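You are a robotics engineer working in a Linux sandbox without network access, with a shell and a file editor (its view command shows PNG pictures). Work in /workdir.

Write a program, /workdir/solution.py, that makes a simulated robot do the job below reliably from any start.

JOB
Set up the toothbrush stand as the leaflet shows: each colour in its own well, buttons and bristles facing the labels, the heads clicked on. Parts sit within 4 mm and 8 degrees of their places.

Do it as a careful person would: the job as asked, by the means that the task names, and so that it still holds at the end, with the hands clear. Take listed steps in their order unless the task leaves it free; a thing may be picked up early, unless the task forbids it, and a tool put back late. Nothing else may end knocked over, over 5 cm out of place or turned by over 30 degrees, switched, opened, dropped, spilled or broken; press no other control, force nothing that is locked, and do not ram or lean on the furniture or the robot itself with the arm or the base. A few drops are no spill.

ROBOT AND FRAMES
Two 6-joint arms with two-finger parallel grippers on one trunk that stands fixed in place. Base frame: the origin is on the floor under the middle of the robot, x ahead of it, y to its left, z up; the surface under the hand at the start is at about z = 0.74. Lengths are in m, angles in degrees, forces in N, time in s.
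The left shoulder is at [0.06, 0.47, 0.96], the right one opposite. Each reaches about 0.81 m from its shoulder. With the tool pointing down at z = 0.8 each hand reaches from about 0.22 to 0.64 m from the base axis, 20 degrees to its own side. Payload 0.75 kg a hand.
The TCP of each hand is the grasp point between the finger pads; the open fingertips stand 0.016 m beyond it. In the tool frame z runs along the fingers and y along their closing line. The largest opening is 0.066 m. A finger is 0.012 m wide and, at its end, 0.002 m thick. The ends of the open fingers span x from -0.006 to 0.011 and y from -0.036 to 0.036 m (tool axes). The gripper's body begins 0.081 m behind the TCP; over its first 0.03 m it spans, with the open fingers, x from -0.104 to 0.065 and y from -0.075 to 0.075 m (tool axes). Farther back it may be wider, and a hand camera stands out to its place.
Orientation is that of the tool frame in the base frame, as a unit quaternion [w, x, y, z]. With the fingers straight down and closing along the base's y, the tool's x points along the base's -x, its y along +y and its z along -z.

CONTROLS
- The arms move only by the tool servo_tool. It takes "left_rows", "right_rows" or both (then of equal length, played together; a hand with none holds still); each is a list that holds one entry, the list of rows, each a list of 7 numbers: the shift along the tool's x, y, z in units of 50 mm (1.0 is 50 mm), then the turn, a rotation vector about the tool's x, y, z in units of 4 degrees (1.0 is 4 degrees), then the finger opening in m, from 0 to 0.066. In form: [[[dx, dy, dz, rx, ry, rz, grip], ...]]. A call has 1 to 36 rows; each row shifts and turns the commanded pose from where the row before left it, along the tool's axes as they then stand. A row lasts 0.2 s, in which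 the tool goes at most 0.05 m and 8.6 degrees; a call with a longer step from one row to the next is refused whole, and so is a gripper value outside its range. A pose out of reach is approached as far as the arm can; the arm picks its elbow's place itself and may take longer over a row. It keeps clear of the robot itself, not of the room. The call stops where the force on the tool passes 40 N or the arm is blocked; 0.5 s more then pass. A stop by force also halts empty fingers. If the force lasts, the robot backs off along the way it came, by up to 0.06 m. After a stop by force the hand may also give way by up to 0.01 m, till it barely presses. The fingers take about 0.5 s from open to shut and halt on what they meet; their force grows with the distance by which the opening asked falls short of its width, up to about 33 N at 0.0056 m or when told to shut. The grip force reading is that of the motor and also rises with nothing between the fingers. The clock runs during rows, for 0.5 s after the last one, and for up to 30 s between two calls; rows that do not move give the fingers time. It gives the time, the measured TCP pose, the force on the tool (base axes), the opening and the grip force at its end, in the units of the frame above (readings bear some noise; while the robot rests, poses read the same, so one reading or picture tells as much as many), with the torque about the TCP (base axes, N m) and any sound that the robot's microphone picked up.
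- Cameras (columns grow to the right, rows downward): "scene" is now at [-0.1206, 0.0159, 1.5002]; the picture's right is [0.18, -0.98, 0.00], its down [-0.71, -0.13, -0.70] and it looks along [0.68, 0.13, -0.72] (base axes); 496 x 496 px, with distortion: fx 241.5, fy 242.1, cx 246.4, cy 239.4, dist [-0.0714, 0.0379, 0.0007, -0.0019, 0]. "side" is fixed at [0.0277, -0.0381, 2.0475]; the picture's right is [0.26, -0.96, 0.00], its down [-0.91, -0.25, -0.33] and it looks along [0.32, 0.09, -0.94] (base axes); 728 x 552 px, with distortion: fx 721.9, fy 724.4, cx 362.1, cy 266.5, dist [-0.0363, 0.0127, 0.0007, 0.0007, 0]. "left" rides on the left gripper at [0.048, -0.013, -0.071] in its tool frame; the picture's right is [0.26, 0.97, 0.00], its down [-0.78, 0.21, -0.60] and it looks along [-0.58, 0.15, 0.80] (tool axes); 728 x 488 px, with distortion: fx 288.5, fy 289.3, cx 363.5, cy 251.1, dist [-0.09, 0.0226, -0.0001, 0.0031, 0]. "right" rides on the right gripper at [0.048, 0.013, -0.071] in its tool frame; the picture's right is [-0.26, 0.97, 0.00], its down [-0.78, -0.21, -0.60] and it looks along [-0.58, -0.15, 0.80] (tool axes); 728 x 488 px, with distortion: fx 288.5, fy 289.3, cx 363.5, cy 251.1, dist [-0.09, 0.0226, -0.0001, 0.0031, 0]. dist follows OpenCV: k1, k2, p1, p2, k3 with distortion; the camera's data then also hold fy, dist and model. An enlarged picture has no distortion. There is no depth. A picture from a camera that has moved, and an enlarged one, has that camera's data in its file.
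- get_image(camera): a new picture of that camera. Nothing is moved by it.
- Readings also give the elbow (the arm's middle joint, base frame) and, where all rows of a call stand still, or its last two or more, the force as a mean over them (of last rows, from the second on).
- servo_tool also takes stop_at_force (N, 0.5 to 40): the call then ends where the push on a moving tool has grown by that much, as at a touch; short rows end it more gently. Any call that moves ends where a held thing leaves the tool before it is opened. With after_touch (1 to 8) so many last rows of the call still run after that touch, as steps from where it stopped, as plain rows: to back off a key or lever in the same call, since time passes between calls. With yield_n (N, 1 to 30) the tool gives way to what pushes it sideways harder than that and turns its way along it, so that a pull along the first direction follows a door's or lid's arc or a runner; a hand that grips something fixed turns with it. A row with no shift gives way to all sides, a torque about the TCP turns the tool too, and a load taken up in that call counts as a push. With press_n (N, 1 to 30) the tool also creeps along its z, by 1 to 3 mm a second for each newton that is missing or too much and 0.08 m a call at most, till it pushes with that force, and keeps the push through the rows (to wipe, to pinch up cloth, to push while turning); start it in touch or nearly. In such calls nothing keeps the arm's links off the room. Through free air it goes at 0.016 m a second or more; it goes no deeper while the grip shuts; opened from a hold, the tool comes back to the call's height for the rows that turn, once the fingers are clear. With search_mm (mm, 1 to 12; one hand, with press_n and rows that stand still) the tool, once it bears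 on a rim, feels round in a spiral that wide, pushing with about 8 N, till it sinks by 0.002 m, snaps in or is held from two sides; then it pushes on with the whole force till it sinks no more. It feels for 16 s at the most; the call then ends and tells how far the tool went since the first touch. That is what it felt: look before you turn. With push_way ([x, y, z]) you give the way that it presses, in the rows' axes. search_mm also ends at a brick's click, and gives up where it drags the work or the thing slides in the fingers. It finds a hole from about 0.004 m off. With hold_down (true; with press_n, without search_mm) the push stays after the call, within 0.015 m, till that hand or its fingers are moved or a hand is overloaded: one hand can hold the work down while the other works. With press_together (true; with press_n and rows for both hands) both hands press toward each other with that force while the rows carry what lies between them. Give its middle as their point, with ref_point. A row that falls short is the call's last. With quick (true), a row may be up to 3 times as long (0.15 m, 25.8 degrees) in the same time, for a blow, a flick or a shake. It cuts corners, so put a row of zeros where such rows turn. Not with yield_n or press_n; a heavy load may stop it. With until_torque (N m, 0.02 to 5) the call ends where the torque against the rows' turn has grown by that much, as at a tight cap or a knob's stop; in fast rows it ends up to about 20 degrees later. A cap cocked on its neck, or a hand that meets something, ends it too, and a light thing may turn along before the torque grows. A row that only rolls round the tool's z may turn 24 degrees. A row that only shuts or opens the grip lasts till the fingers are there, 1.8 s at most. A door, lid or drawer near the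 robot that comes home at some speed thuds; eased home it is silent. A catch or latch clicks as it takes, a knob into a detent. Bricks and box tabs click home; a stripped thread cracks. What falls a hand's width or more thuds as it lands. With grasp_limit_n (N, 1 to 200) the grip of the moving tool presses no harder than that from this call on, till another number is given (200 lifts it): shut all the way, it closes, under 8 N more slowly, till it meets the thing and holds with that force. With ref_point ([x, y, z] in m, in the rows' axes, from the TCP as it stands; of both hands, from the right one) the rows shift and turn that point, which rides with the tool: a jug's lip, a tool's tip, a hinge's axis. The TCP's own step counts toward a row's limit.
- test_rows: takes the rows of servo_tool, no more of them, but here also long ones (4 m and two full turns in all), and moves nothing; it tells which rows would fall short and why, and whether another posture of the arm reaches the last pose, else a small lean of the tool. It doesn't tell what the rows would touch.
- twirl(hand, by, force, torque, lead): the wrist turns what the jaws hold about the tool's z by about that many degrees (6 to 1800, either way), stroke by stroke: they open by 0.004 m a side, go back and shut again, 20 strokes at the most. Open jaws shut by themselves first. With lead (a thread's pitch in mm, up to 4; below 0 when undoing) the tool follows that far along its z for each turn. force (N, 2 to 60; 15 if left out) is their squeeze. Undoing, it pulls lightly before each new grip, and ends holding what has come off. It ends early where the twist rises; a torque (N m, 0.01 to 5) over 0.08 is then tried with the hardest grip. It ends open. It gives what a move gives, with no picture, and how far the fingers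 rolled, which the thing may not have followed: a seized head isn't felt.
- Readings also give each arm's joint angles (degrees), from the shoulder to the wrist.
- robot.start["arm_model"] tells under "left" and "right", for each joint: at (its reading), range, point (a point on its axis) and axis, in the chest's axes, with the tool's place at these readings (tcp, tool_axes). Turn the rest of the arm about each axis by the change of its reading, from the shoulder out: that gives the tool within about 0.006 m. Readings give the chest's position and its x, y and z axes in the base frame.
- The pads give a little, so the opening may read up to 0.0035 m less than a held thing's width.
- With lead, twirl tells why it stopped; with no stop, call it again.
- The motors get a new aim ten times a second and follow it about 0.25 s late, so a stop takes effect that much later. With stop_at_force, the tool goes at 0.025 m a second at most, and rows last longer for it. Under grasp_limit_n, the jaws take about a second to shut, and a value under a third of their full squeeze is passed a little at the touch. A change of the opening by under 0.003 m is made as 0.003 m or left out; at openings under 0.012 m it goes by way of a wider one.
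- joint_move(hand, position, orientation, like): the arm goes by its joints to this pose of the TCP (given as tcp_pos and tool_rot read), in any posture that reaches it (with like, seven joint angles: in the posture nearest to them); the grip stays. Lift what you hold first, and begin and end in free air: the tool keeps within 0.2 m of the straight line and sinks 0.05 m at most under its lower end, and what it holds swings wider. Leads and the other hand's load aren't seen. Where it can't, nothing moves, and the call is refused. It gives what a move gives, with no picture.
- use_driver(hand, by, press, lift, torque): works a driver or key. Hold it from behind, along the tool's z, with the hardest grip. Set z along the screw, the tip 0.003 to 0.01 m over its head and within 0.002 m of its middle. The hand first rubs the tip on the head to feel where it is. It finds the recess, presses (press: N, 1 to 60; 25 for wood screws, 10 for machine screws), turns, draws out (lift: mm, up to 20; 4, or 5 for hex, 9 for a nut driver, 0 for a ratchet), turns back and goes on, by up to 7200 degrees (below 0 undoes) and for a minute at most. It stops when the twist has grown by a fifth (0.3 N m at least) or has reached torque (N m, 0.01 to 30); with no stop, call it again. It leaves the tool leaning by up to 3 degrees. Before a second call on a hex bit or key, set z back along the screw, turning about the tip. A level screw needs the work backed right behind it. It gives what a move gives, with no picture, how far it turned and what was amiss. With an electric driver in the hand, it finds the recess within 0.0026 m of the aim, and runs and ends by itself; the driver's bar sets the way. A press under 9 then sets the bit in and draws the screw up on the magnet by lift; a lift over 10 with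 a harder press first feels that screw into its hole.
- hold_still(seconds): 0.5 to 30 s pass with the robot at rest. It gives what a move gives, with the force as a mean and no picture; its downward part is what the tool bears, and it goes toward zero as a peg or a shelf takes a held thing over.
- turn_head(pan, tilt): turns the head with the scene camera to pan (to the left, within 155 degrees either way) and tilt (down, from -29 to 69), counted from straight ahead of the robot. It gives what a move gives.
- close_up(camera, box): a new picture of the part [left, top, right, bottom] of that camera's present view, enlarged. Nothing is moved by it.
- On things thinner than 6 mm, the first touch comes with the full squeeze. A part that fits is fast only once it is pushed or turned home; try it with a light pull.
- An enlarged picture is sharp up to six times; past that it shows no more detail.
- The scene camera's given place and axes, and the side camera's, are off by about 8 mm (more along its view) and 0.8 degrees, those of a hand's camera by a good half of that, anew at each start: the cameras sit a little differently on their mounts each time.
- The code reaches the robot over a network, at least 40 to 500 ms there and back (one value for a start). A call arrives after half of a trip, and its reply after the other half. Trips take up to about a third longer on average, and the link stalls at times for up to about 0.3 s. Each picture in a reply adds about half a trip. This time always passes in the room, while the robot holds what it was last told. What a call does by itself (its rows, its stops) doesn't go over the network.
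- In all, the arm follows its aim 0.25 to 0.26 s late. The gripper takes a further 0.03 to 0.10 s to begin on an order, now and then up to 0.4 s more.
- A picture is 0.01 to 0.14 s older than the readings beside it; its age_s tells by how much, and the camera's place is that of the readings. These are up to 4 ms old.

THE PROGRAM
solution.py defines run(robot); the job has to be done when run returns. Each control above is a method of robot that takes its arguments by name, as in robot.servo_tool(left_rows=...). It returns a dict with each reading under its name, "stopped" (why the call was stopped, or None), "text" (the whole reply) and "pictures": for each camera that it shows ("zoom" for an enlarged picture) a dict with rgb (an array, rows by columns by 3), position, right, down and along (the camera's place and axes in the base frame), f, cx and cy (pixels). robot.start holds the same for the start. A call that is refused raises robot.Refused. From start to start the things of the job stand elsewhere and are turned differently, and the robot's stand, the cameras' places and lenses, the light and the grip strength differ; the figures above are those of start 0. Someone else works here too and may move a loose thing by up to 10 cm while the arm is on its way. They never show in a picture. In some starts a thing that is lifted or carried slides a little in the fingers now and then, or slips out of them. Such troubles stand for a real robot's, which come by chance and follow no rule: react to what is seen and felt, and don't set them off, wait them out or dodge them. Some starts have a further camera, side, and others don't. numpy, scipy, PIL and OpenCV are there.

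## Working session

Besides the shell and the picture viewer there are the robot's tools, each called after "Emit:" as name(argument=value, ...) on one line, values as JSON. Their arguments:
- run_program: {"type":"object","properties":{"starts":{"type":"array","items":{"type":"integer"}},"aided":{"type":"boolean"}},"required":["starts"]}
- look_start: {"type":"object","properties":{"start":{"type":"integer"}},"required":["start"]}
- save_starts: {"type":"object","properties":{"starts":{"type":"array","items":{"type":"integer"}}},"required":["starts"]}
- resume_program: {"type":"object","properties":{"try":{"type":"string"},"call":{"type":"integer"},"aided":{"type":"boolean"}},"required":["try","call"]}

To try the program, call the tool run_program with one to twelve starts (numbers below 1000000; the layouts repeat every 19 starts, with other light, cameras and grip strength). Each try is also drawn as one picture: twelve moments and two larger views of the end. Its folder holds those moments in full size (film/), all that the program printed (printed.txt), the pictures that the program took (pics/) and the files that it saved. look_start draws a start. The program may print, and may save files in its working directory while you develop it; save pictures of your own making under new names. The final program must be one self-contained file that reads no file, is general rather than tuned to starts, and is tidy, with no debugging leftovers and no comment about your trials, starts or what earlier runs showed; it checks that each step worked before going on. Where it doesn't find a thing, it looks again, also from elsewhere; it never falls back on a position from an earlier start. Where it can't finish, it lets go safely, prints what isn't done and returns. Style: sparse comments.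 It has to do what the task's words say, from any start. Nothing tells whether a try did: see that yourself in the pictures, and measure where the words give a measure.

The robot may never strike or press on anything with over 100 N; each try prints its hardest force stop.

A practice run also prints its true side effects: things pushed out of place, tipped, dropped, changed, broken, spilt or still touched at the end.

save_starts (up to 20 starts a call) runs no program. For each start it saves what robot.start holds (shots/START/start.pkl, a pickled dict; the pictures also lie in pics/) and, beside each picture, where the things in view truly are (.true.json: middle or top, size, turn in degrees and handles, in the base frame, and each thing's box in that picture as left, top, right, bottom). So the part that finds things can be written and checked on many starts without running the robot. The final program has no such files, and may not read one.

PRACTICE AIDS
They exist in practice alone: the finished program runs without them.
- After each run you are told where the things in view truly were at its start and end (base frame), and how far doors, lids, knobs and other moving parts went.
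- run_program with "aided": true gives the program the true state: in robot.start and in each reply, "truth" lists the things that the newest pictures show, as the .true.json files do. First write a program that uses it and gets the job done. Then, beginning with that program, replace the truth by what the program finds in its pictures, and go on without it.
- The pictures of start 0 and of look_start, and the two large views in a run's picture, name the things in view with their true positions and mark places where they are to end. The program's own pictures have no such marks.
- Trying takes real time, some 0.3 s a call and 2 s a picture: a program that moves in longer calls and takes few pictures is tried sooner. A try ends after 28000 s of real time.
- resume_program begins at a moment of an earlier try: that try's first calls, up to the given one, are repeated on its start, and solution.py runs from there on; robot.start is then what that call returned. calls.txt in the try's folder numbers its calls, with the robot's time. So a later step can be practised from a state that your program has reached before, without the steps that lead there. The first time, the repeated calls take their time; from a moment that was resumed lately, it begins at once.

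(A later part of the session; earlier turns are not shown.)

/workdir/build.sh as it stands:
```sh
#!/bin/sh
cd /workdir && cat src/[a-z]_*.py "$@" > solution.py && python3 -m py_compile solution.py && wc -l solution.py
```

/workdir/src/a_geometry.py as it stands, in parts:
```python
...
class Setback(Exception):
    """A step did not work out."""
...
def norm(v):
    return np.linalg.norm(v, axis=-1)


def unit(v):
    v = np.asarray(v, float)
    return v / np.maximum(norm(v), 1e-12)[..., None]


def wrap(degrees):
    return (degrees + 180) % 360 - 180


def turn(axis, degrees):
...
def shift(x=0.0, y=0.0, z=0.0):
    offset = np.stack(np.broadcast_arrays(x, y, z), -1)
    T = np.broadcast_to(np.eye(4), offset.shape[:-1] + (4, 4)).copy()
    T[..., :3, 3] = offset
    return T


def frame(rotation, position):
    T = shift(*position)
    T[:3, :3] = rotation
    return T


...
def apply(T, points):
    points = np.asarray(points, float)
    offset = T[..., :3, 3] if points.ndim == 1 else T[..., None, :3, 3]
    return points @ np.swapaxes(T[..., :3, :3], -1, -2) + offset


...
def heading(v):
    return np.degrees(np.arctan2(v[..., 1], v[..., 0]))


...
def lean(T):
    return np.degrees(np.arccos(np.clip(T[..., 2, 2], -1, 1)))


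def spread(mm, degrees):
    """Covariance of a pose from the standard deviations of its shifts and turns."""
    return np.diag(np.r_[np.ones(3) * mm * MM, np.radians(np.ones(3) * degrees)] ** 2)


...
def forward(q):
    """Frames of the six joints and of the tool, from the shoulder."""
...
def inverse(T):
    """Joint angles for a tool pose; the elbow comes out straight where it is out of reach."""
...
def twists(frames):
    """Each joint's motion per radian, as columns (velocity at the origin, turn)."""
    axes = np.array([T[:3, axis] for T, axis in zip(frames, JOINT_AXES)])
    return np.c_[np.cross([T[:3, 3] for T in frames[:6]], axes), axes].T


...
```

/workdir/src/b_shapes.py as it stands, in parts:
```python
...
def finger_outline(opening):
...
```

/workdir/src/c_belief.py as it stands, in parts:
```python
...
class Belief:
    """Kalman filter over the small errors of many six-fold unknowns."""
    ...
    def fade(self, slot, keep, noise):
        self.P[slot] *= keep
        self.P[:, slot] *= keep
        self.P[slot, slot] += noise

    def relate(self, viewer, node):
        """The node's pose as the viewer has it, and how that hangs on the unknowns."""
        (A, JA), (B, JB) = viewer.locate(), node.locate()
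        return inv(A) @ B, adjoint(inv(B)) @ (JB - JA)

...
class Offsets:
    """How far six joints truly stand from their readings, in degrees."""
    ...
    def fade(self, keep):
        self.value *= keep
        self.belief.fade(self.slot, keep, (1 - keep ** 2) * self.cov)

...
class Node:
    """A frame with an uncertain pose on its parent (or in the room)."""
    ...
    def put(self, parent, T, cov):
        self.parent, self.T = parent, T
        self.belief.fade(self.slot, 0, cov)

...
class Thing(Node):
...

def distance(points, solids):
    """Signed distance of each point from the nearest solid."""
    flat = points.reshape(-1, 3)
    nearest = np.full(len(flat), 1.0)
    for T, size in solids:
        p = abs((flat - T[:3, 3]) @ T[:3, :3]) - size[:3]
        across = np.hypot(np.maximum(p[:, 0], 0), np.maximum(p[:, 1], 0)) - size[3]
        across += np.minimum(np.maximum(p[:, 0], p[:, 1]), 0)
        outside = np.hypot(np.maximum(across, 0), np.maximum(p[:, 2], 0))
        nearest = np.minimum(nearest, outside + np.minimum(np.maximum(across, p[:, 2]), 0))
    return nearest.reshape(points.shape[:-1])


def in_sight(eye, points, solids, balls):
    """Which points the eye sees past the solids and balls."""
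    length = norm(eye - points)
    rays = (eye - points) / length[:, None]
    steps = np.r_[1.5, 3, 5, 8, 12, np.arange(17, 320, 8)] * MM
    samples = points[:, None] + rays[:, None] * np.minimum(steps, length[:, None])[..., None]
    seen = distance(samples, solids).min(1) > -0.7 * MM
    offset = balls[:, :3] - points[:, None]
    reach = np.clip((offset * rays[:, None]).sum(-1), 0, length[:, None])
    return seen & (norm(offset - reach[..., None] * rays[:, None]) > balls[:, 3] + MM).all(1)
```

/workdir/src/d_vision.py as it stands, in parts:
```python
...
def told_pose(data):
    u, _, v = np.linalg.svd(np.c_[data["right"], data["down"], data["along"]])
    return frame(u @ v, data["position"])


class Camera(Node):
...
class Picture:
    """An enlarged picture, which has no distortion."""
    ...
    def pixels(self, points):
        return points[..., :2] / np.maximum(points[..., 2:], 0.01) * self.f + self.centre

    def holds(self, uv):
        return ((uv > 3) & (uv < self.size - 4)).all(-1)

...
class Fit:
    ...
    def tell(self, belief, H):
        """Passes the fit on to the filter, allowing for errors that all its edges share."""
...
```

```bash
cd /workdir && python3 - <<'E'
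s=open('src/c_belief.py').read()
a=s.index("def distance("); b=s.index("def in_sight")
s=s[:a]+'''def distance(points, solids, reach):
    """Signed distance of each point from the nearest solid, as far as `reach`."""
    flat = points.reshape(-1, 3)
    x, y, z = np.ascontiguousarray(flat.T, np.float32)
    nearest = np.full(len(flat), reach)
    for T, size in solids:
        half = abs(T[:3, :3]) @ (size[:3] + [size[3], size[3], 0]) + reach
        low, high = (T[:3, 3] - half).astype(np.float32), (T[:3, 3] + half).astype(np.float32)
        close = np.flatnonzero((z < high[2]) & (x > low[0]) & (x < high[0]) & (y > low[1]) & (y < high[1]))
        if len(close):
            p = abs((flat[close] - T[:3, 3]) @ T[:3, :3]) - size[:3]
            across = np.hypot(np.maximum(p[:, 0], 0), np.maximum(p[:, 1], 0)) - size[3]
            across += np.minimum(np.maximum(p[:, 0], p[:, 1]), 0)
            outside = np.hypot(np.maximum(across, 0), np.maximum(p[:, 2], 0))
            nearest[close] = np.minimum(nearest[close], outside + np.minimum(np.maximum(across, p[:, 2]), 0))
    return nearest.reshape(points.shape[:-1])


def clearance(balls, solids):
    """The least gap between each set of balls and the solids."""
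    return (distance(balls[..., :3], solids, 0.08) - balls[..., 3]).min(-1)


'''+s[b:].replace("distance(samples, solids)","distance(samples, solids, MM)")
open('src/c_belief.py','w').write(s)
E
cat > src/e_arm.py <<'E'


# ---------------------------------------------------------------- the arms

# The command has to lead a joint by its sag plus its friction; both grow with the torque that it bears.
SAG = np.array([0, -0.18, -0.11, -1.0, -0.6, 0])
FRICTION = np.array([0.15, 0.5, 0.35, 0.15, 0.2, 0.25])
LOAD_FRICTION = np.array([0, 0.09, 0, 0, 0, 0])
STIFFNESS = np.array([100, 300, 300, 40, 60, 20])
MASSES = ((1, 0.2, 0.8), (2, 0.18, 0.73), (4, 0.1, 0.7))


class Arm:
    def __init__(self, cell, side):
        self.cell, self.side, self.sign = cell, side, 1 if side == "left" else -1
        belief, start = cell.belief, cell.robot.start
        self.mount = shift(0.06, self.sign * 0.47, 0.96)
        self.base = Node(belief, None, self.mount, spread(1.0, 0.05))
        self.offsets = Offsets(belief, [2.2, 0.5, 0.5, 2.2, 2.2, 2.2])
        self.drift = Offsets(belief, [0.08] * 6)
        self.tool = Node(belief, self, cov=spread(0.4, 0.2))

        along = unit([-0.5768, self.sign * 0.1533, 0.8023])
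        down = unit(np.cross(along, [self.sign * 0.2564, 0.9666, 0]))
        self.lens = frame(np.c_[np.cross(down, along), down, along], [0.048, -self.sign * 0.0127, -0.071])
        data = start["pictures"][side]
        self.camera = Camera(belief, side, data, self.tool, self.lens, spread(np.array([3, 3, 5]), 0.4))
        self.lens_bias = (told_pose(data) @ inv(self.lens))[:3, 3] - start[side + "_tcp_pos"]

        self.q = self.part = None
        self.read(start)
        self.aim, self.opening = self.q, WIDEST
        self.way, self.learnt = np.zeros(6, int), np.zeros((3, 6))
        self.home = inverse(inv(self.mount) @ shift(0.40, self.sign * 0.55, 1.12) @ slant(self.sign * 14, 45))

    def read(self, reply):
        w, *xyz = reply[self.side + "_tool_rot"]
        self.width = reply[self.side + "_gripper_width"]
        self.note(frame(Rotation.from_quat([*xyz, w]).as_matrix(), reply[self.side + "_tcp_pos"]))

    def read_picture(self, data):
        self.note(shift(*-self.lens_bias) @ told_pose(data) @ inv(self.lens))

    def note(self, reading):
        q = inverse(inv(self.mount) @ reading)
        if self.q is not None:
            self.drift.fade(np.exp(-norm(q - self.q) / 40))
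        self.q = q

    def frames(self, q):
        return [self.base.T @ T for T in forward(q + self.offsets.value + self.drift.value)]

    @property
    def pose(self):
        return self.frames(self.q)[-1]

    def locate(self):
        frames, J = self.frames(self.q), self.base.locate()[1]
        J[:, self.offsets.slot] = J[:, self.drift.slot] = twists(frames)
        return frames[-1], J

    def tool_at(self, q):
        return self.frames(q)[-1] @ self.tool.T

    def solve(self, tool):
        """The joint readings at which the tool truly has this pose."""
        return inverse(inv(self.base.T) @ tool @ inv(self.tool.T)) - self.offsets.value - self.drift.value

    def balls(self, q=None, opening=None, part=None, lens=True):
        """Balls that fill the arm at q, the fingers first, with the part that it carries."""
        frames = self.frames(self.q if q is None else q)
        tool = frames[-1] @ self.tool.T
        finger = FINGER + [0, (self.width if opening is None else opening) / 2, 0, 0]
        hand = [finger, finger * [1, -1, 1, 1], PALM] + [LENS_BALLS * [1, self.sign, 1, 1]] * lens
        groups = [(tool, np.vstack(hand)), (frames[2], FOREARM_BALLS), (frames[1], UPPER_ARM_BALLS)]
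        if part is not None:
            groups.append((tool @ part.T, part.balls()))
        centres = np.concatenate([apply(T, balls[:, :3]) for T, balls in groups], -2)
        radii = np.concatenate([balls[:, 3:] for _, balls in groups])
        return np.concatenate([centres, np.broadcast_to(radii, centres.shape[:-1] + (1,))], -1)

    def lead(self, q):
        frames = forward(q)
        J, torque = twists(frames), np.zeros(6)
        for link, reach, mass in MASSES:
            centre = apply(frames[link], Z * reach)
            torque[:link + 1] += (J.T @ np.r_[-Z, np.cross(centre, -Z)])[:link + 1] * 9.81 * mass
        return SAG * torque + self.way * (FRICTION + LOAD_FRICTION * abs(torque)) + self.learnt[self.way, range(6)]

    def steer(self, step, least=0.02):
        self.way = np.where(abs(step) > least, np.sign(step), self.way).astype(int)

    def learn(self, q):
        self.learnt[self.way, range(6)] += 0.75 * np.clip(q - self.q, -0.6, 0.6)
        self.learnt = np.clip(self.learnt, -1.2, 1.2)

    def send(self, aims, rest=1, **options):
        rows, T = [], forward(self.aim)[-1]
        for goal in forward(np.reshape(aims, (-1, 6)))[-1]:
            step, T = log(inv(T) @ goal), goal
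            parts = int(max(norm(step[:3]) / 0.045, np.degrees(norm(step[3:])) / 8)) + 1
            for k in range(parts):
                ahead = Rotation.from_rotvec(-step[3:] * k / parts).apply(step[:3])
                rows.append([*(ahead / 0.05 / parts), *(np.degrees(step[3:]) / 4 / parts)])
        rows = [[float(v) for v in (*row, self.opening)] for row in rows + [[0] * 6] * rest]
        if len(aims):
            self.aim = aims[-1]
        for first in range(0, len(rows), 36):
            reply = self.cell.call("servo_tool", **{self.side + "_rows": [rows[first:first + 36]]}, **options)
            if reply["stopped"]:
                self.aim = self.q
                return False
        return True

    def follow(self, path, pace=0.03, **options):
        """Goes through these joint readings, by at most `pace` metres a row and easing at both ends."""
        corners = np.array([self.q, *path])
        fine = np.vstack([np.linspace(a, b, int(abs(b - a).max()) + 1, endpoint=False)
                          for a, b in zip(corners, corners[1:])] + [corners[-1]])
        marks = apply(forward(fine)[-1], [[0, 0, 0], [0.2, 0, 0], [0, 0, -HAND], [0, 0, 0.1]])
        run = np.r_[0, np.cumsum(norm(np.diff(marks, axis=0)).max(1) + 1e-9)]
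        stops = [min(0.001, run[-1] / 2)]
        while stops[-1] < run[-1]:
            stops.append(stops[-1] + min(pace, 0.004 + 0.45 * min(stops[-1], run[-1] - stops[-1])))
        stops = np.array(stops) * run[-1] / stops[-1]
        qs = np.array([np.interp(stops, run, joint) for joint in fine.T]).T
        aims = []
        for before, q, after in zip([self.q, *qs], qs, [*qs[1:], qs[-1]]):
            self.steer(after - q if len(aims) == 0 else q - before)
            aims.append(q + self.lead(q))
        return self.send(aims, **options)

    def line(self, tool, pace=0.012, **options):
        """Takes the tool straight to this pose."""
        start = self.tool.pose
        step = log(inv(start) @ tool)
        count = int(norm(step[:3]) / 0.01) + 1
        path = self.solve(np.array([start @ exp(step * (k + 1) / count) for k in range(count)]))
        return self.follow(path, pace, **options)

    def jump(self, aim):
        """A short move by the joints, which also pins down the commanded pose."""
        T = self.mount @ forward(aim)[-1]
        *xyz, w = Rotation.from_matrix(T[:3, :3]).as_quat().tolist()
        like = np.insert(aim * [-self.sign, 1, 1, -self.sign, 1, -self.sign], 2, 0)
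        try:
            reply = self.cell.call("joint_move", hand=self.side, position=T[:3, 3].tolist(), orientation=[w, *xyz],
                                   like=like.tolist())
            self.aim = self.q if reply["stopped"] else aim
        except self.cell.robot.Refused:
            self.send([aim])

    def arrive(self, q):
        self.jump(q + self.lead(q))
        self.learn(q)

    def settle(self, tool, point, sideways=0.3 * MM, upwards=1.5 * MM):
        """Trims the pose in free air till `point` (in the tool's frame) is where it should be."""
        for _ in range(6):
            now = self.tool.pose
            miss = apply(tool, point) - apply(now, point)
            twist = np.degrees(norm(log(inv(now) @ tool)[3:]))
            if norm(miss[:2]) < sideways and abs(miss[2]) < upwards and twist < 0.5:
                return
            q = self.solve(tool)
            self.steer(q - self.q, np.array([0.02, 0.1, 0.06, 0.06, 0.06, 0.1]))
            self.arrive(q)

    def grip(self, opening, **options):
        self.opening = float(np.clip(opening, 0, WIDEST))
        self.send([], rest=3, **options)


def slant(azimuth, tilt):
    """The tool pointing down, tilted outwards along the azimuth, with its camera beneath."""
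    return turn(2, azimuth) @ turn(1, 180 - np.asarray(tilt, float))
E
cat > src/f_cell.py <<'E'


# ---------------------------------------------------------------- the cell: looking and travelling

WALL, CEILING = 0.80, 1.45


def reachable(q):
    return ((q > JOINT_LOW) & (q < JOINT_HIGH)).all(-1)


def strain(q):
    """Cost of a posture: a straight elbow or wrist moves less exactly."""
    return (np.maximum(48 - q[..., 2], 0) / 11) ** 2 + (np.maximum(26 - q[..., 4], 0) / 9) ** 2 + (q[..., 3] / 90) ** 2


class Cell:
    def __init__(self, robot):
        self.robot, self.belief = robot, Belief()
        self.clicked = False
        self.arms = [Arm(self, "left"), Arm(self, "right")]
        data = robot.start["pictures"]["scene"]
        self.camera = Camera(self.belief, "scene", data, None, told_pose(data), spread(np.array([7, 7, 12]), 0.7))
        self.stand, self.leaflet, self.block, self.timer = (Thing(self.belief, kind)
                                                            for kind in ("stand", "leaflet", "block", "timer"))
        self.handles, self.rings = ([Thing(self.belief, kind, c) for c in COLOURS] for kind in ("handle", "ring"))
        self.heads, self.hoods = ([Thing(self.belief, kind) for _ in COLOURS] for kind in ("head", "hood"))
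        self.parts = [*self.handles, self.timer, *self.heads, *self.rings, *self.hoods]
        self.things = [self.stand, self.leaflet, self.block, *self.parts]

    def call(self, control, **arguments):
        reply = getattr(self.robot, control)(**arguments)
        for arm in self.arms:
            arm.read(reply)
        self.clicked |= "click" in reply["text"]
        return reply

    def other(self, arm):
        return self.arms[arm is self.arms[0]]

    def solids(self, but=()):
        return [solid for thing in self.things if thing.known and thing not in but for solid in thing.solids()]

    def photo(self, camera, points):
        data = self.robot.close_up(camera=camera.name, box=camera.box(points))["pictures"]["zoom"]
        for arm in self.arms:
            if camera is arm.camera:
                arm.read_picture(data)
        return Picture(camera, data)

    def screens(self, camera, but=()):
        """The solids and balls that can hide something from this camera."""
        balls = np.vstack([arm.balls(lens=camera is not arm.camera) for arm in self.arms])
        return self.solids([*self.hoods, self.leaflet, *but]), balls

    def fit(self, picture, thing):
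        T, H = self.belief.relate(picture.camera, thing)
        pose, screens = thing.pose, self.screens(picture.camera, [thing] * (thing.kind == "ring"))

        def outline(T):
            eye = inv(T)[:3, 3]
            rows = thing.outline(eye)
            points = apply(T, rows[:, :3])
            rows = rows[(points[:, 2] > 0.03) & picture.holds(picture.pixels(points))]
            return rows[in_sight(apply(pose, eye), apply(pose, rows[:, :3]), *screens)]

        return Fit(picture, outline, T, H @ self.belief.P @ H.T), H

    def measure(self, picture, thing):
        """True where the picture shows the thing (which is then noted), False where not, None where it cannot."""
        fit, H = self.fit(picture, thing)
        if len(fit.rows) < 14:
            return None
        if fit.quality < 0.6 or fit.surprise > 30:
            return False
        fit.tell(self.belief, H)
        return True

    def calibrate_fingers(self, arm):
        rows = finger_outline(arm.width / MM)
        rows[:, :3] *= MM
        picture = self.photo(arm.camera, apply(arm.tool.pose, rows[:, :3]))
        T, H = self.belief.relate(arm.camera, arm.tool)
        fit = Fit(picture, lambda _: rows, T, H @ self.belief.P @ H.T)
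        if fit.quality > 0.7:
            fit.tell(self.belief, H)
        return fit.quality > 0.7

    def room(self, arm, q, solids, opening=None):
        """The gap round the arm and its load at joints q."""
        balls = arm.balls(q, opening, arm.part)
        centres, radii = balls[..., :3], balls[..., 3]
        other = self.other(arm).balls(part=self.other(arm).part)
        other, some = other[other[:, 3] > 6 * MM][::2], np.s_[..., ::3, None]
        apart = norm(centres[..., ::3, None, :] - other[:, :3]) - radii[some] - other[:, 3] - 0.035
        walls = np.minimum(np.minimum(centres[..., 2] - TABLE, CEILING - centres[..., 2]), WALL - centres[..., 0])
        return np.minimum(np.minimum(clearance(balls, solids), apart.min((-1, -2))), (walls - radii).min(-1))

    def route(self, arm, goal):
        """Joint waypoints to the goal that keep clear of everything and keep the load upright."""
        solids, ends = self.solids([arm.part]), np.array([arm.q, goal])
        tools = arm.tool_at(ends)
        gaps = np.maximum(self.room(arm, ends, solids), -4 * MM) - 1.5 * MM
        tipping = 180 if arm.part is None else 25 + lean(tools @ arm.part.T).max()

        def free(q):
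            tool = arm.tool_at(q)
            needed = (gaps + 0.2 * norm(tool[:, None, :3, 3] - tools[:, :3, 3])).min(1)
            upright = arm.part is None or lean(tool @ arm.part.T) < tipping
            return (self.room(arm, q, solids) > np.minimum(needed, 0.02)) & upright

        def passable(a, b):
            between = np.linspace(a, b, int(abs(b - a) @ [1.4, 1.4, 1, 0.3, 0.5, 0.3] / 1.2) + 2)
            return free(between[len(between) // 7::4]).all() and free(between).all()

        if passable(*ends):
            return [goal]
        for count in (120, 300):
            share = np.clip(RANDOM.uniform(-0.3, 1.3, (count, 1)), 0, 1)
            size = RANDOM.uniform(0.1, 1, (count, 1)) * count / 120
            vias = arm.tool_at(ends[0] + share * (ends[1] - ends[0]))
            vias[:, :3, 3] += size * RANDOM.normal([0, 0, 0.1], 0.05, (count, 3)) - vias[:, :3, 2] * size * 0.05
            vias = arm.solve(vias) + size * RANDOM.normal(0, 4, (count, 6))
            vias[:, 2] = np.maximum(vias[:, 2], 30)
            vias = vias[reachable(vias)]
            nodes = np.vstack([ends, vias[free(vias)]])
            cost = norm((nodes[:, None] - nodes) * [1, 1, 1, 0.4, 0.5, 0.3]) + 3
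            passed = set()
            for _ in range(3 * count):
                before = dijkstra(cost, indices=1, return_predecessors=True)[1]
                chain = [0]
                while before[chain[-1]] >= 0:
                    chain.append(before[chain[-1]])
                if chain[-1] != 1:
                    break
                for a, b in zip(chain, chain[1:]):
                    if (a, b) not in passed and not passable(nodes[a], nodes[b]):
                        cost[a, b] = cost[b, a] = np.inf
                        break
                    passed.add((a, b))
                else:
                    return nodes[chain[1:]]
        raise Setback(f"no way for the {arm.side} arm")

    def travel(self, arm, q):
        if abs(q - arm.q).max() > 1:
            if not arm.follow(self.route(arm, q)):
                raise Setback(f"the {arm.side} arm was stopped on its way")
            arm.arrive(q)

    def vantages(self, arm, points, across=None, but=(), near=0.2):
        """Postures from which the arm's camera sees these points, the best first."""
        middle = (points.min(0) + points.max(0)) / 2
        nearest = max(near, 2.4 * norm(points - middle).max())
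        swing, tilt, away = (v.ravel() for v in np.meshgrid(np.arange(-75, 76, 15), np.arange(0, 61, 12),
                                                            nearest + np.array([0, 0.05, 0.11, 0.2, 0.3])))
        tools = slant(heading(middle - arm.mount[:3, 3]) + swing, tilt)
        aside = np.radians(22)
        tools[:, :3, 3] = middle - apply(tools @ arm.camera.T, np.array([0, -np.sin(aside), np.cos(aside)])
                                         * away[:, None, None])[:, 0]
        q = arm.solve(tools)
        eyes = (tools @ arm.camera.T)[:, :3, 3]
        cost = away / 0.12 + 0.3 * strain(q) + abs(q - arm.q).max(1) / 150
        if across is not None:
            cost += 4 * abs(unit(eyes - middle) @ unit(across - middle)) ** 2
        good = np.flatnonzero(reachable(q))
        good = good[self.room(arm, q[good], self.solids([arm.part])) > 0.025]
        good = good[np.argsort(cost[good])][:80]
        solids, balls = self.solids([*self.hoods, self.leaflet, *but]), self.other(arm).balls()
        for i in good:
            cost[i] += 8 * (1 - in_sight(eyes[i], points, solids, balls).mean())
        return q[good[np.argsort(cost[good])]]
E
cat > dev.py <<'E'


# ================================================================ development only
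import pickle, time, traceback
np.set_printoptions(precision=2, suppress=True, linewidth=200)
SHOTS = []
def overlay(picture):
    if not hasattr(picture, 'draw'):
        picture.draw = np.clip(picture.image * 1.25, 0, 255).astype(np.uint8); picture.n = len(SHOTS); picture.lines = 0; SHOTS.append(picture.n)
    return picture.draw
_fit = Cell.fit
FITS = []
def dev_fit(self, picture, thing):
    fit, H = _fit(self, picture, thing)
    if fit.count or len(fit.rows) >= 10:
        im = overlay(picture); uv = picture.pixels(apply(fit.T, fit.rows[:, :3]))
        for p, m in zip(uv, getattr(fit, 'miss', [9] * len(uv))): cv2.circle(im, tuple(int(v) for v in p * 8), 11, (0, 255, 0) if abs(m) < 1.2 else (255, 0, 0), -1, cv2.LINE_AA, 3)
        picture.lines += 1
        cv2.putText(im, f'{picture.n} {picture.camera.name} {thing.name} q{fit.quality:.2f} n{len(fit.rows)} s{getattr(fit, "surprise", -1):.0f}', (3, 14 * picture.lines), 0, .5, (255, 255, 0), 1)
        cv2.imwrite(f'o{picture.n:03d}.jpg', im[..., ::-1])
        if hasattr(fit, 'miss'): FITS.append(dict(n=picture.n, cam=picture.camera.name, kind=thing.kind, colour=thing.colour, T=fit.T, T0=fit.expected, cov=fit.cov, rows=fit.rows.astype(np.float32), miss=fit.miss, f=picture.f, c=picture.centre, file=picture.file, q=fit.quality, s=fit.surprise, held=thing.parent in [a.tool for a in self.arms], balance=picture.camera.balance))
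    return fit, H
Cell.fit = dev_fit
class Spy:
    def __init__(s, robot): s._r = robot; s.start = robot.start; s.Refused = robot.Refused; s.n = 0; s.truth = robot.start.get('truth', []); s.time = 0
    def __getattr__(s, name):
        def f(**kw):
            s.n += 1; r = getattr(s._r, name)(**kw); s.last = r; s.time = r.get('time_s', s.time)
            if r.get('truth'): s.truth = r['truth']
            if r.get('stopped'): print('  STOP', s.n, r['stopped'][:150])
            odd = [l for l in r['text'].split('\n') if not l.startswith(('left', 'right', 'chest', 'head', 'time_s', 'stopped'))]
            if odd and name != 'close_up': print('  TEXT', s.n, [l[:160] for l in odd])
            return r
        return f
_photo = Cell.photo
def dev_photo(self, camera, points):
    p = _photo(self, camera, points); p.file = self.robot.n; return p
Cell.photo = dev_photo
TRUE_NAME = dict(stand='toothbrush stand', leaflet='toothbrush stand leaflet', block='peg block', timer='sand timer', head='brush head', hood='brush hood', handle='%s brush handle', ring='%s ring')
def true_poses(truth, thing):
    name = TRUE_NAME[thing.kind] % thing.colour if thing.colour else TRUE_NAME[thing.kind]
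    return [shift(*t['centre'][:2], t['foot_top_z'][0]) @ turn(2, t['yaw']) @ shift(y=.001 * (thing.kind == 'head')) for t in truth if t['name'] == name]
def true_error(cell, thing):
    c = true_poses(cell.robot.truth, thing)
    if not c: return None
    T = min(c, key=lambda T: norm(T[:3, 3] - thing.pose[:3, 3]))
    return np.r_[(thing.pose[:3, 3] - T[:3, 3]) * 1e3, wrap(yaw(thing.pose) - yaw(T))].round(1)
def seed(cell, truth):
    for thing in cell.things:
        c = true_poses(truth, thing); k = [t for t in cell.things if t.name == thing.name].index(thing)
        if k < len(c):
            thing.put(None, c[k], spread(np.array([3, 3, .2]), np.array([.05, .05, 1.5]))); thing.known = True
        else: print('not in truth', thing.name)
def sd(cell, a, b):
    T, H = cell.belief.relate(a, b); s = np.sqrt(np.diag(H @ cell.belief.P @ H.T)); return np.r_[s[:3] * 1e3, np.degrees(s[3:])]
def run(robot):
    cell = Job(Spy(robot)) if 'Job' in globals() else Cell(Spy(robot)); t0 = time.time()
    try: experiment(cell)
    except Exception: print(traceback.format_exc()[-1500:])
    finally: pickle.dump(FITS, open('fits.pkl', 'wb')); print('real', round(time.time() - t0), 'cpu', round(time.process_time()))
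E
cat > exp/x1.py <<'E'
def begin(cell):
    for arm in cell.arms:
        up = shift(z=1.12 - arm.tool.pose[2, 3]) @ arm.tool.pose
        arm.line(shift(*(arm.mount[:3, 3] - up[:3, 3]) * [.15, .15, 0]) @ up, .03)
    for arm in cell.arms:
        arm.follow([arm.home]); arm.arrive(arm.home)
def experiment(cell):
    begin(cell)
    pic = cell.photo(cell.camera, np.array([(x, y, TABLE) for x in (.2, .7) for y in (-.35, .65)]))
    seed(cell, cell.robot.truth)
    for arm in cell.arms:
        for g in (.03, .05):
            arm.grip(g); print('fingers', cell.calibrate_fingers(arm), log(inv(arm.lens) @ arm.camera.T) * 1e3, arm.width)
    for arm in cell.arms:
        for k in range(4):
            qs = cell.vantages(arm, cell.stand.corners(), near=.42 - .04 * k, across=None if k == 0 else arm.camera.pose[:3, 3])
            qs = [q for q in qs if arm.tool_at(q)[2, 3] > 1.0]
            cell.travel(arm, qs[0]); e = qs[0] - arm.q
            pic = cell.photo(arm.camera, np.vstack([apply(cell.stand.pose, apply(inv(cell.stand.pose), cell.stand.corners()) * (1.5 if k == 0 else 1))]))
            print(arm.side, qs[0].round(), e, cell.measure(pic, cell.stand), arm.offsets.value, true_error(cell, cell.stand))
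        cell.travel(arm, arm.home)
    for x in (.32, .57):
        for y in (-.2, .15, .5):
            pic = cell.photo(cell.camera, np.array([(x + a, y + b, TABLE) for a in (-.12, .12) for b in (-.17, .17)]))
            for t in cell.things: cell.measure(pic, t)
    for t in [cell.leaflet, cell.block, *cell.handles[:2], cell.timer, *cell.heads[:2], *cell.rings[:2], *cell.hoods]:
        arm = min(cell.arms, key=lambda a: norm(a.mount[:3, 3] - t.pose[:3, 3])); out = []
        if cell.other(arm).tool.pose[1, 3] * arm.sign > -.5: cell.travel(cell.other(arm), cell.other(arm).home)
        for k in range(1 if t is cell.leaflet else 3):
            qs = cell.vantages(arm, t.corners(), near=.2 - .03 * k, but=[t], across=None if k == 0 else arm.camera.pose[:3, 3])
            if not len(qs): continue
            cell.travel(arm, qs[0]); pic = cell.photo(arm.camera, t.corners()); out += [cell.measure(pic, t), round(FITS[-1]['q'], 2), round(FITS[-1]['s'])]
        print(t.name, out, true_error(cell, t))
E
./build.sh dev.py exp/x1.py
```

```text
1098 solution.py
```

Emit:
run_program(starts=[0], aided=true)

```text
start 0: the program ran to its end; ended at 328 s after 153 calls; force stops 0; side effects: none; picture: runs/013_start0/film.png
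truly, at the start (base frame, m): toothbrush stand middle [0.361, 0.069, 0.753], turned -67.0 degrees; pink brush handle middle [0.576, 0.253, 0.831], turned -60.0 degrees; pink ring middle [0.482, 0.138, 0.744], turned -134.0 degrees; brush hood middle [0.602, -0.142, 0.785], turned -1.0 degrees; blue brush handle middle [0.357, 0.442, 0.831], turned -138.0 degrees; blue ring middle [0.511, 0.052, 0.744], turned 4.0 degrees; brush hood middle [0.443, -0.1, 0.785], turned -41.0 degrees; green brush handle middle [0.364, 0.325, 0.831], turned -55.0 degrees; green ring middle [0.508, 0.189, 0.744], turned -84.0 degrees; brush hood middle [0.513, -0.231, 0.785], turned -9.0 degrees; sand timer middle [0.486, -0.011, 0.781], turned 127.0 degrees; brush head middle [0.308, -0.129, 0.786], turned -68.0 degrees; brush head middle [0.325, -0.171, 0.786], turned -68.0 degrees; brush head middle [0.341, -0.213, 0.786], turned -68.0 degrees; peg block middle [0.326, -0.171, 0.75], turned -68.0 degrees; toothbrush stand leaflet middle [0.744, 0.161, 0.873], turned -93.0 degrees
truly, at the end (base frame, m): toothbrush stand middle [0.361, 0.069, 0.753], turned -67.0 degrees; pink brush handle middle [0.576, 0.253, 0.831], turned -60.0 degrees; pink ring middle [0.482, 0.138, 0.744], turned -134.0 degrees; brush hood middle [0.602, -0.142, 0.785], turned -1.0 degrees; blue brush handle middle [0.357, 0.442, 0.831], turned -138.0 degrees; blue ring middle [0.511, 0.052, 0.744], turned 4.0 degrees; brush hood middle [0.443, -0.1, 0.785], turned -41.0 degrees; green brush handle middle [0.364, 0.325, 0.831], turned -55.0 degrees; green ring middle [0.508, 0.189, 0.744], turned -84.0 degrees; brush hood middle [0.513, -0.231, 0.785], turned -9.0 degrees; sand timer middle [0.486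, -0.011, 0.781], turned 127.0 degrees; brush head middle [0.308, -0.129, 0.786], turned -68.0 degrees; brush head middle [0.325, -0.171, 0.786], turned -68.0 degrees; brush head middle [0.341, -0.213, 0.786], turned -68.0 degrees; peg block middle [0.326, -0.171, 0.75], turned -68.0 degrees
not in truth leaflet
not in truth block
fingers True [ 1.44 -2.39  6.88 -1.27  2.29 -4.17] 0.03
fingers True [ 1.45 -2.33  6.63 -1.37  2.17 -5.38] 0.0502
fingers True [ 3.62  4.72  3.05 -3.17 -0.8   1.87] 0.03
fingers True [ 3.69  4.76  2.79 -3.62 -1.35  2.28] 0.0502
left [-49.  20.  56.  -0. 104.  49.] [-0.07 -0.15 -0.06  0.24 -0.01  0.23] True [-0.36  0.33  0.18  2.35 -1.25  0.34] [-0.1  0.1  0.   0.2]
left [-100.    5.  102.   35.   79. -103.] [ 0.07 -0.2  -0.06 -0.12 -0.29 -0.05] True [-1.26  0.27  0.1   3.4  -1.25  0.21] [ 0.3  0.3  0.  -0.3]
left [-22.  26.  64. -27.  97. 103.] [ 0.37 -0.18  0.1  -0.04 -0.07  0.3 ] True [-1.35  0.34 -0.    3.44 -1.08 -0.1 ] [-0.3  0.9  0.  -0.1]
left [-83.   4.  93.  20.  79. -81.] [ 0.1  -0.07 -0.2   0.    0.42  0.24] True [-1.38  0.35  0.04  3.46 -1.13 -0.13] [-0.2  0.8  0.  -0.1]
right [ 42.   7.  90.  19.  68. -53.] [-0.07 -0.13 -0.22 -0.02  0.24 -0.59] True [ 0.65 -0.19 -0.37 -0.82  0.77 -1.65] [-2.7 -1.1 -0.  -0.5]
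right [ 84.  44.  38. -23.  95.  82.] [ 0.03 -0.16  0.3   0.3  -0.33 -0.07] True [ 0.23  0.14 -0.02 -0.32 -0.05 -3.02] [-1.3 -0.6 -0.  -0.2]
right [ 39.  21.  75.  23.  76. -68.] [-0.33 -0.65 -0.02 -0.19 -0.14 -0.1 ] True [ 0.2   0.12 -0.01 -0.3   0.02 -2.89] [-1.6 -0.8 -0.  -0.3]
right [ 87.  46.  28. -24. 103.  83.] [-0.07  0.01  0.07  0.1  -0.13  0.04] True [ 0.19  0.13  0.06 -0.28 -0.05 -3.  ] [-1.6 -0.8 -0.1 -0.3]
leaflet [False, 0.0, 0] None
block [] [-326.  171. -740.   68.]
pink handle [True, 0.67, 10, True, 0.75, 13, True, 0.66, 5] [ 2.4  0.2 -0.1  0.1]
blue handle [True, 0.66, 3, True, 0.67, 7, True, 0.67, 1] [ 1.7  1.3 -0.   0. ]
timer [True, 0.8, 7, False, 0.59, 1, False, 0.83, 31] [ 1.1 -0.   0.  -0.1]
head [True, 0.62, 9, True, 0.62, 2, True, 0.62, 5] [-0.5 -0.4  0.  -1.6]
head [True, 0.65, 8, True, 0.62, 1, False, 0.55, 10] [-0.7 -0.3  0.  -1.4]
pink ring [False, 0.37, 6, False, 0.41, 1, False, 0.63, 40] [ 0.9 -0.1  0.   0. ]
blue ring [False, 0.37, 1, False, 0.45, 2, False, 0.54, 24] [ 0.7 -0.3  0.  -0. ]
hood [True, 0.9, 3, True, 0.71, 3, True, 0.9, 2] [ 0.2 -0.3  0.   0. ]
hood [True, 0.91, 2, True, 0.82, 5, True, 0.89, 2] [-0.3 -0.1  0.1 -0.1]
hood [True, 0.87, 1, True, 0.84, 5, True, 0.89, 1] [-0.4 -0.9  0.   0.5]
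real 180 cpu 10
```

```bash
cd /workdir && ls && cat build.sh && wc -l src/*.py dev.py exp/*.py
```

```text
__pycache__
build.sh
c1.py
c2.py
c3.py
cal.pkl
dev.py
dry.py
exp
fing.pkl
k1.py
k2.py
k3.py
k4.py
k5.py
k6.py
m1.py
m2.py
m2b.py
m3.py
m4.py
m5.py
m6.py
mont.py
pics
plot.py
runs
shots
solution.py
src
start0
summ.py
#!/bin/sh
cd /workdir && cat src/[a-z]_*.py "$@" > solution.py && python3 -m py_compile solution.py && wc -l solution.py
  161 src/a_geometry.py
  186 src/b_shapes.py
  144 src/c_belief.py
  166 src/d_vision.py
  176 src/e_arm.py
  172 src/f_cell.py
   60 dev.py
  110 exp/base.py
   18 exp/e1.py
   13 exp/e2.py
   20 exp/e3.py
   27 exp/e4.py
   18 exp/e5.py
   33 exp/e6.py
   21 exp/e7.py
   19 exp/e8.py
   19 exp/e9.py
   81 exp/vis.py
   33 exp/x1.py
 1477 total
```

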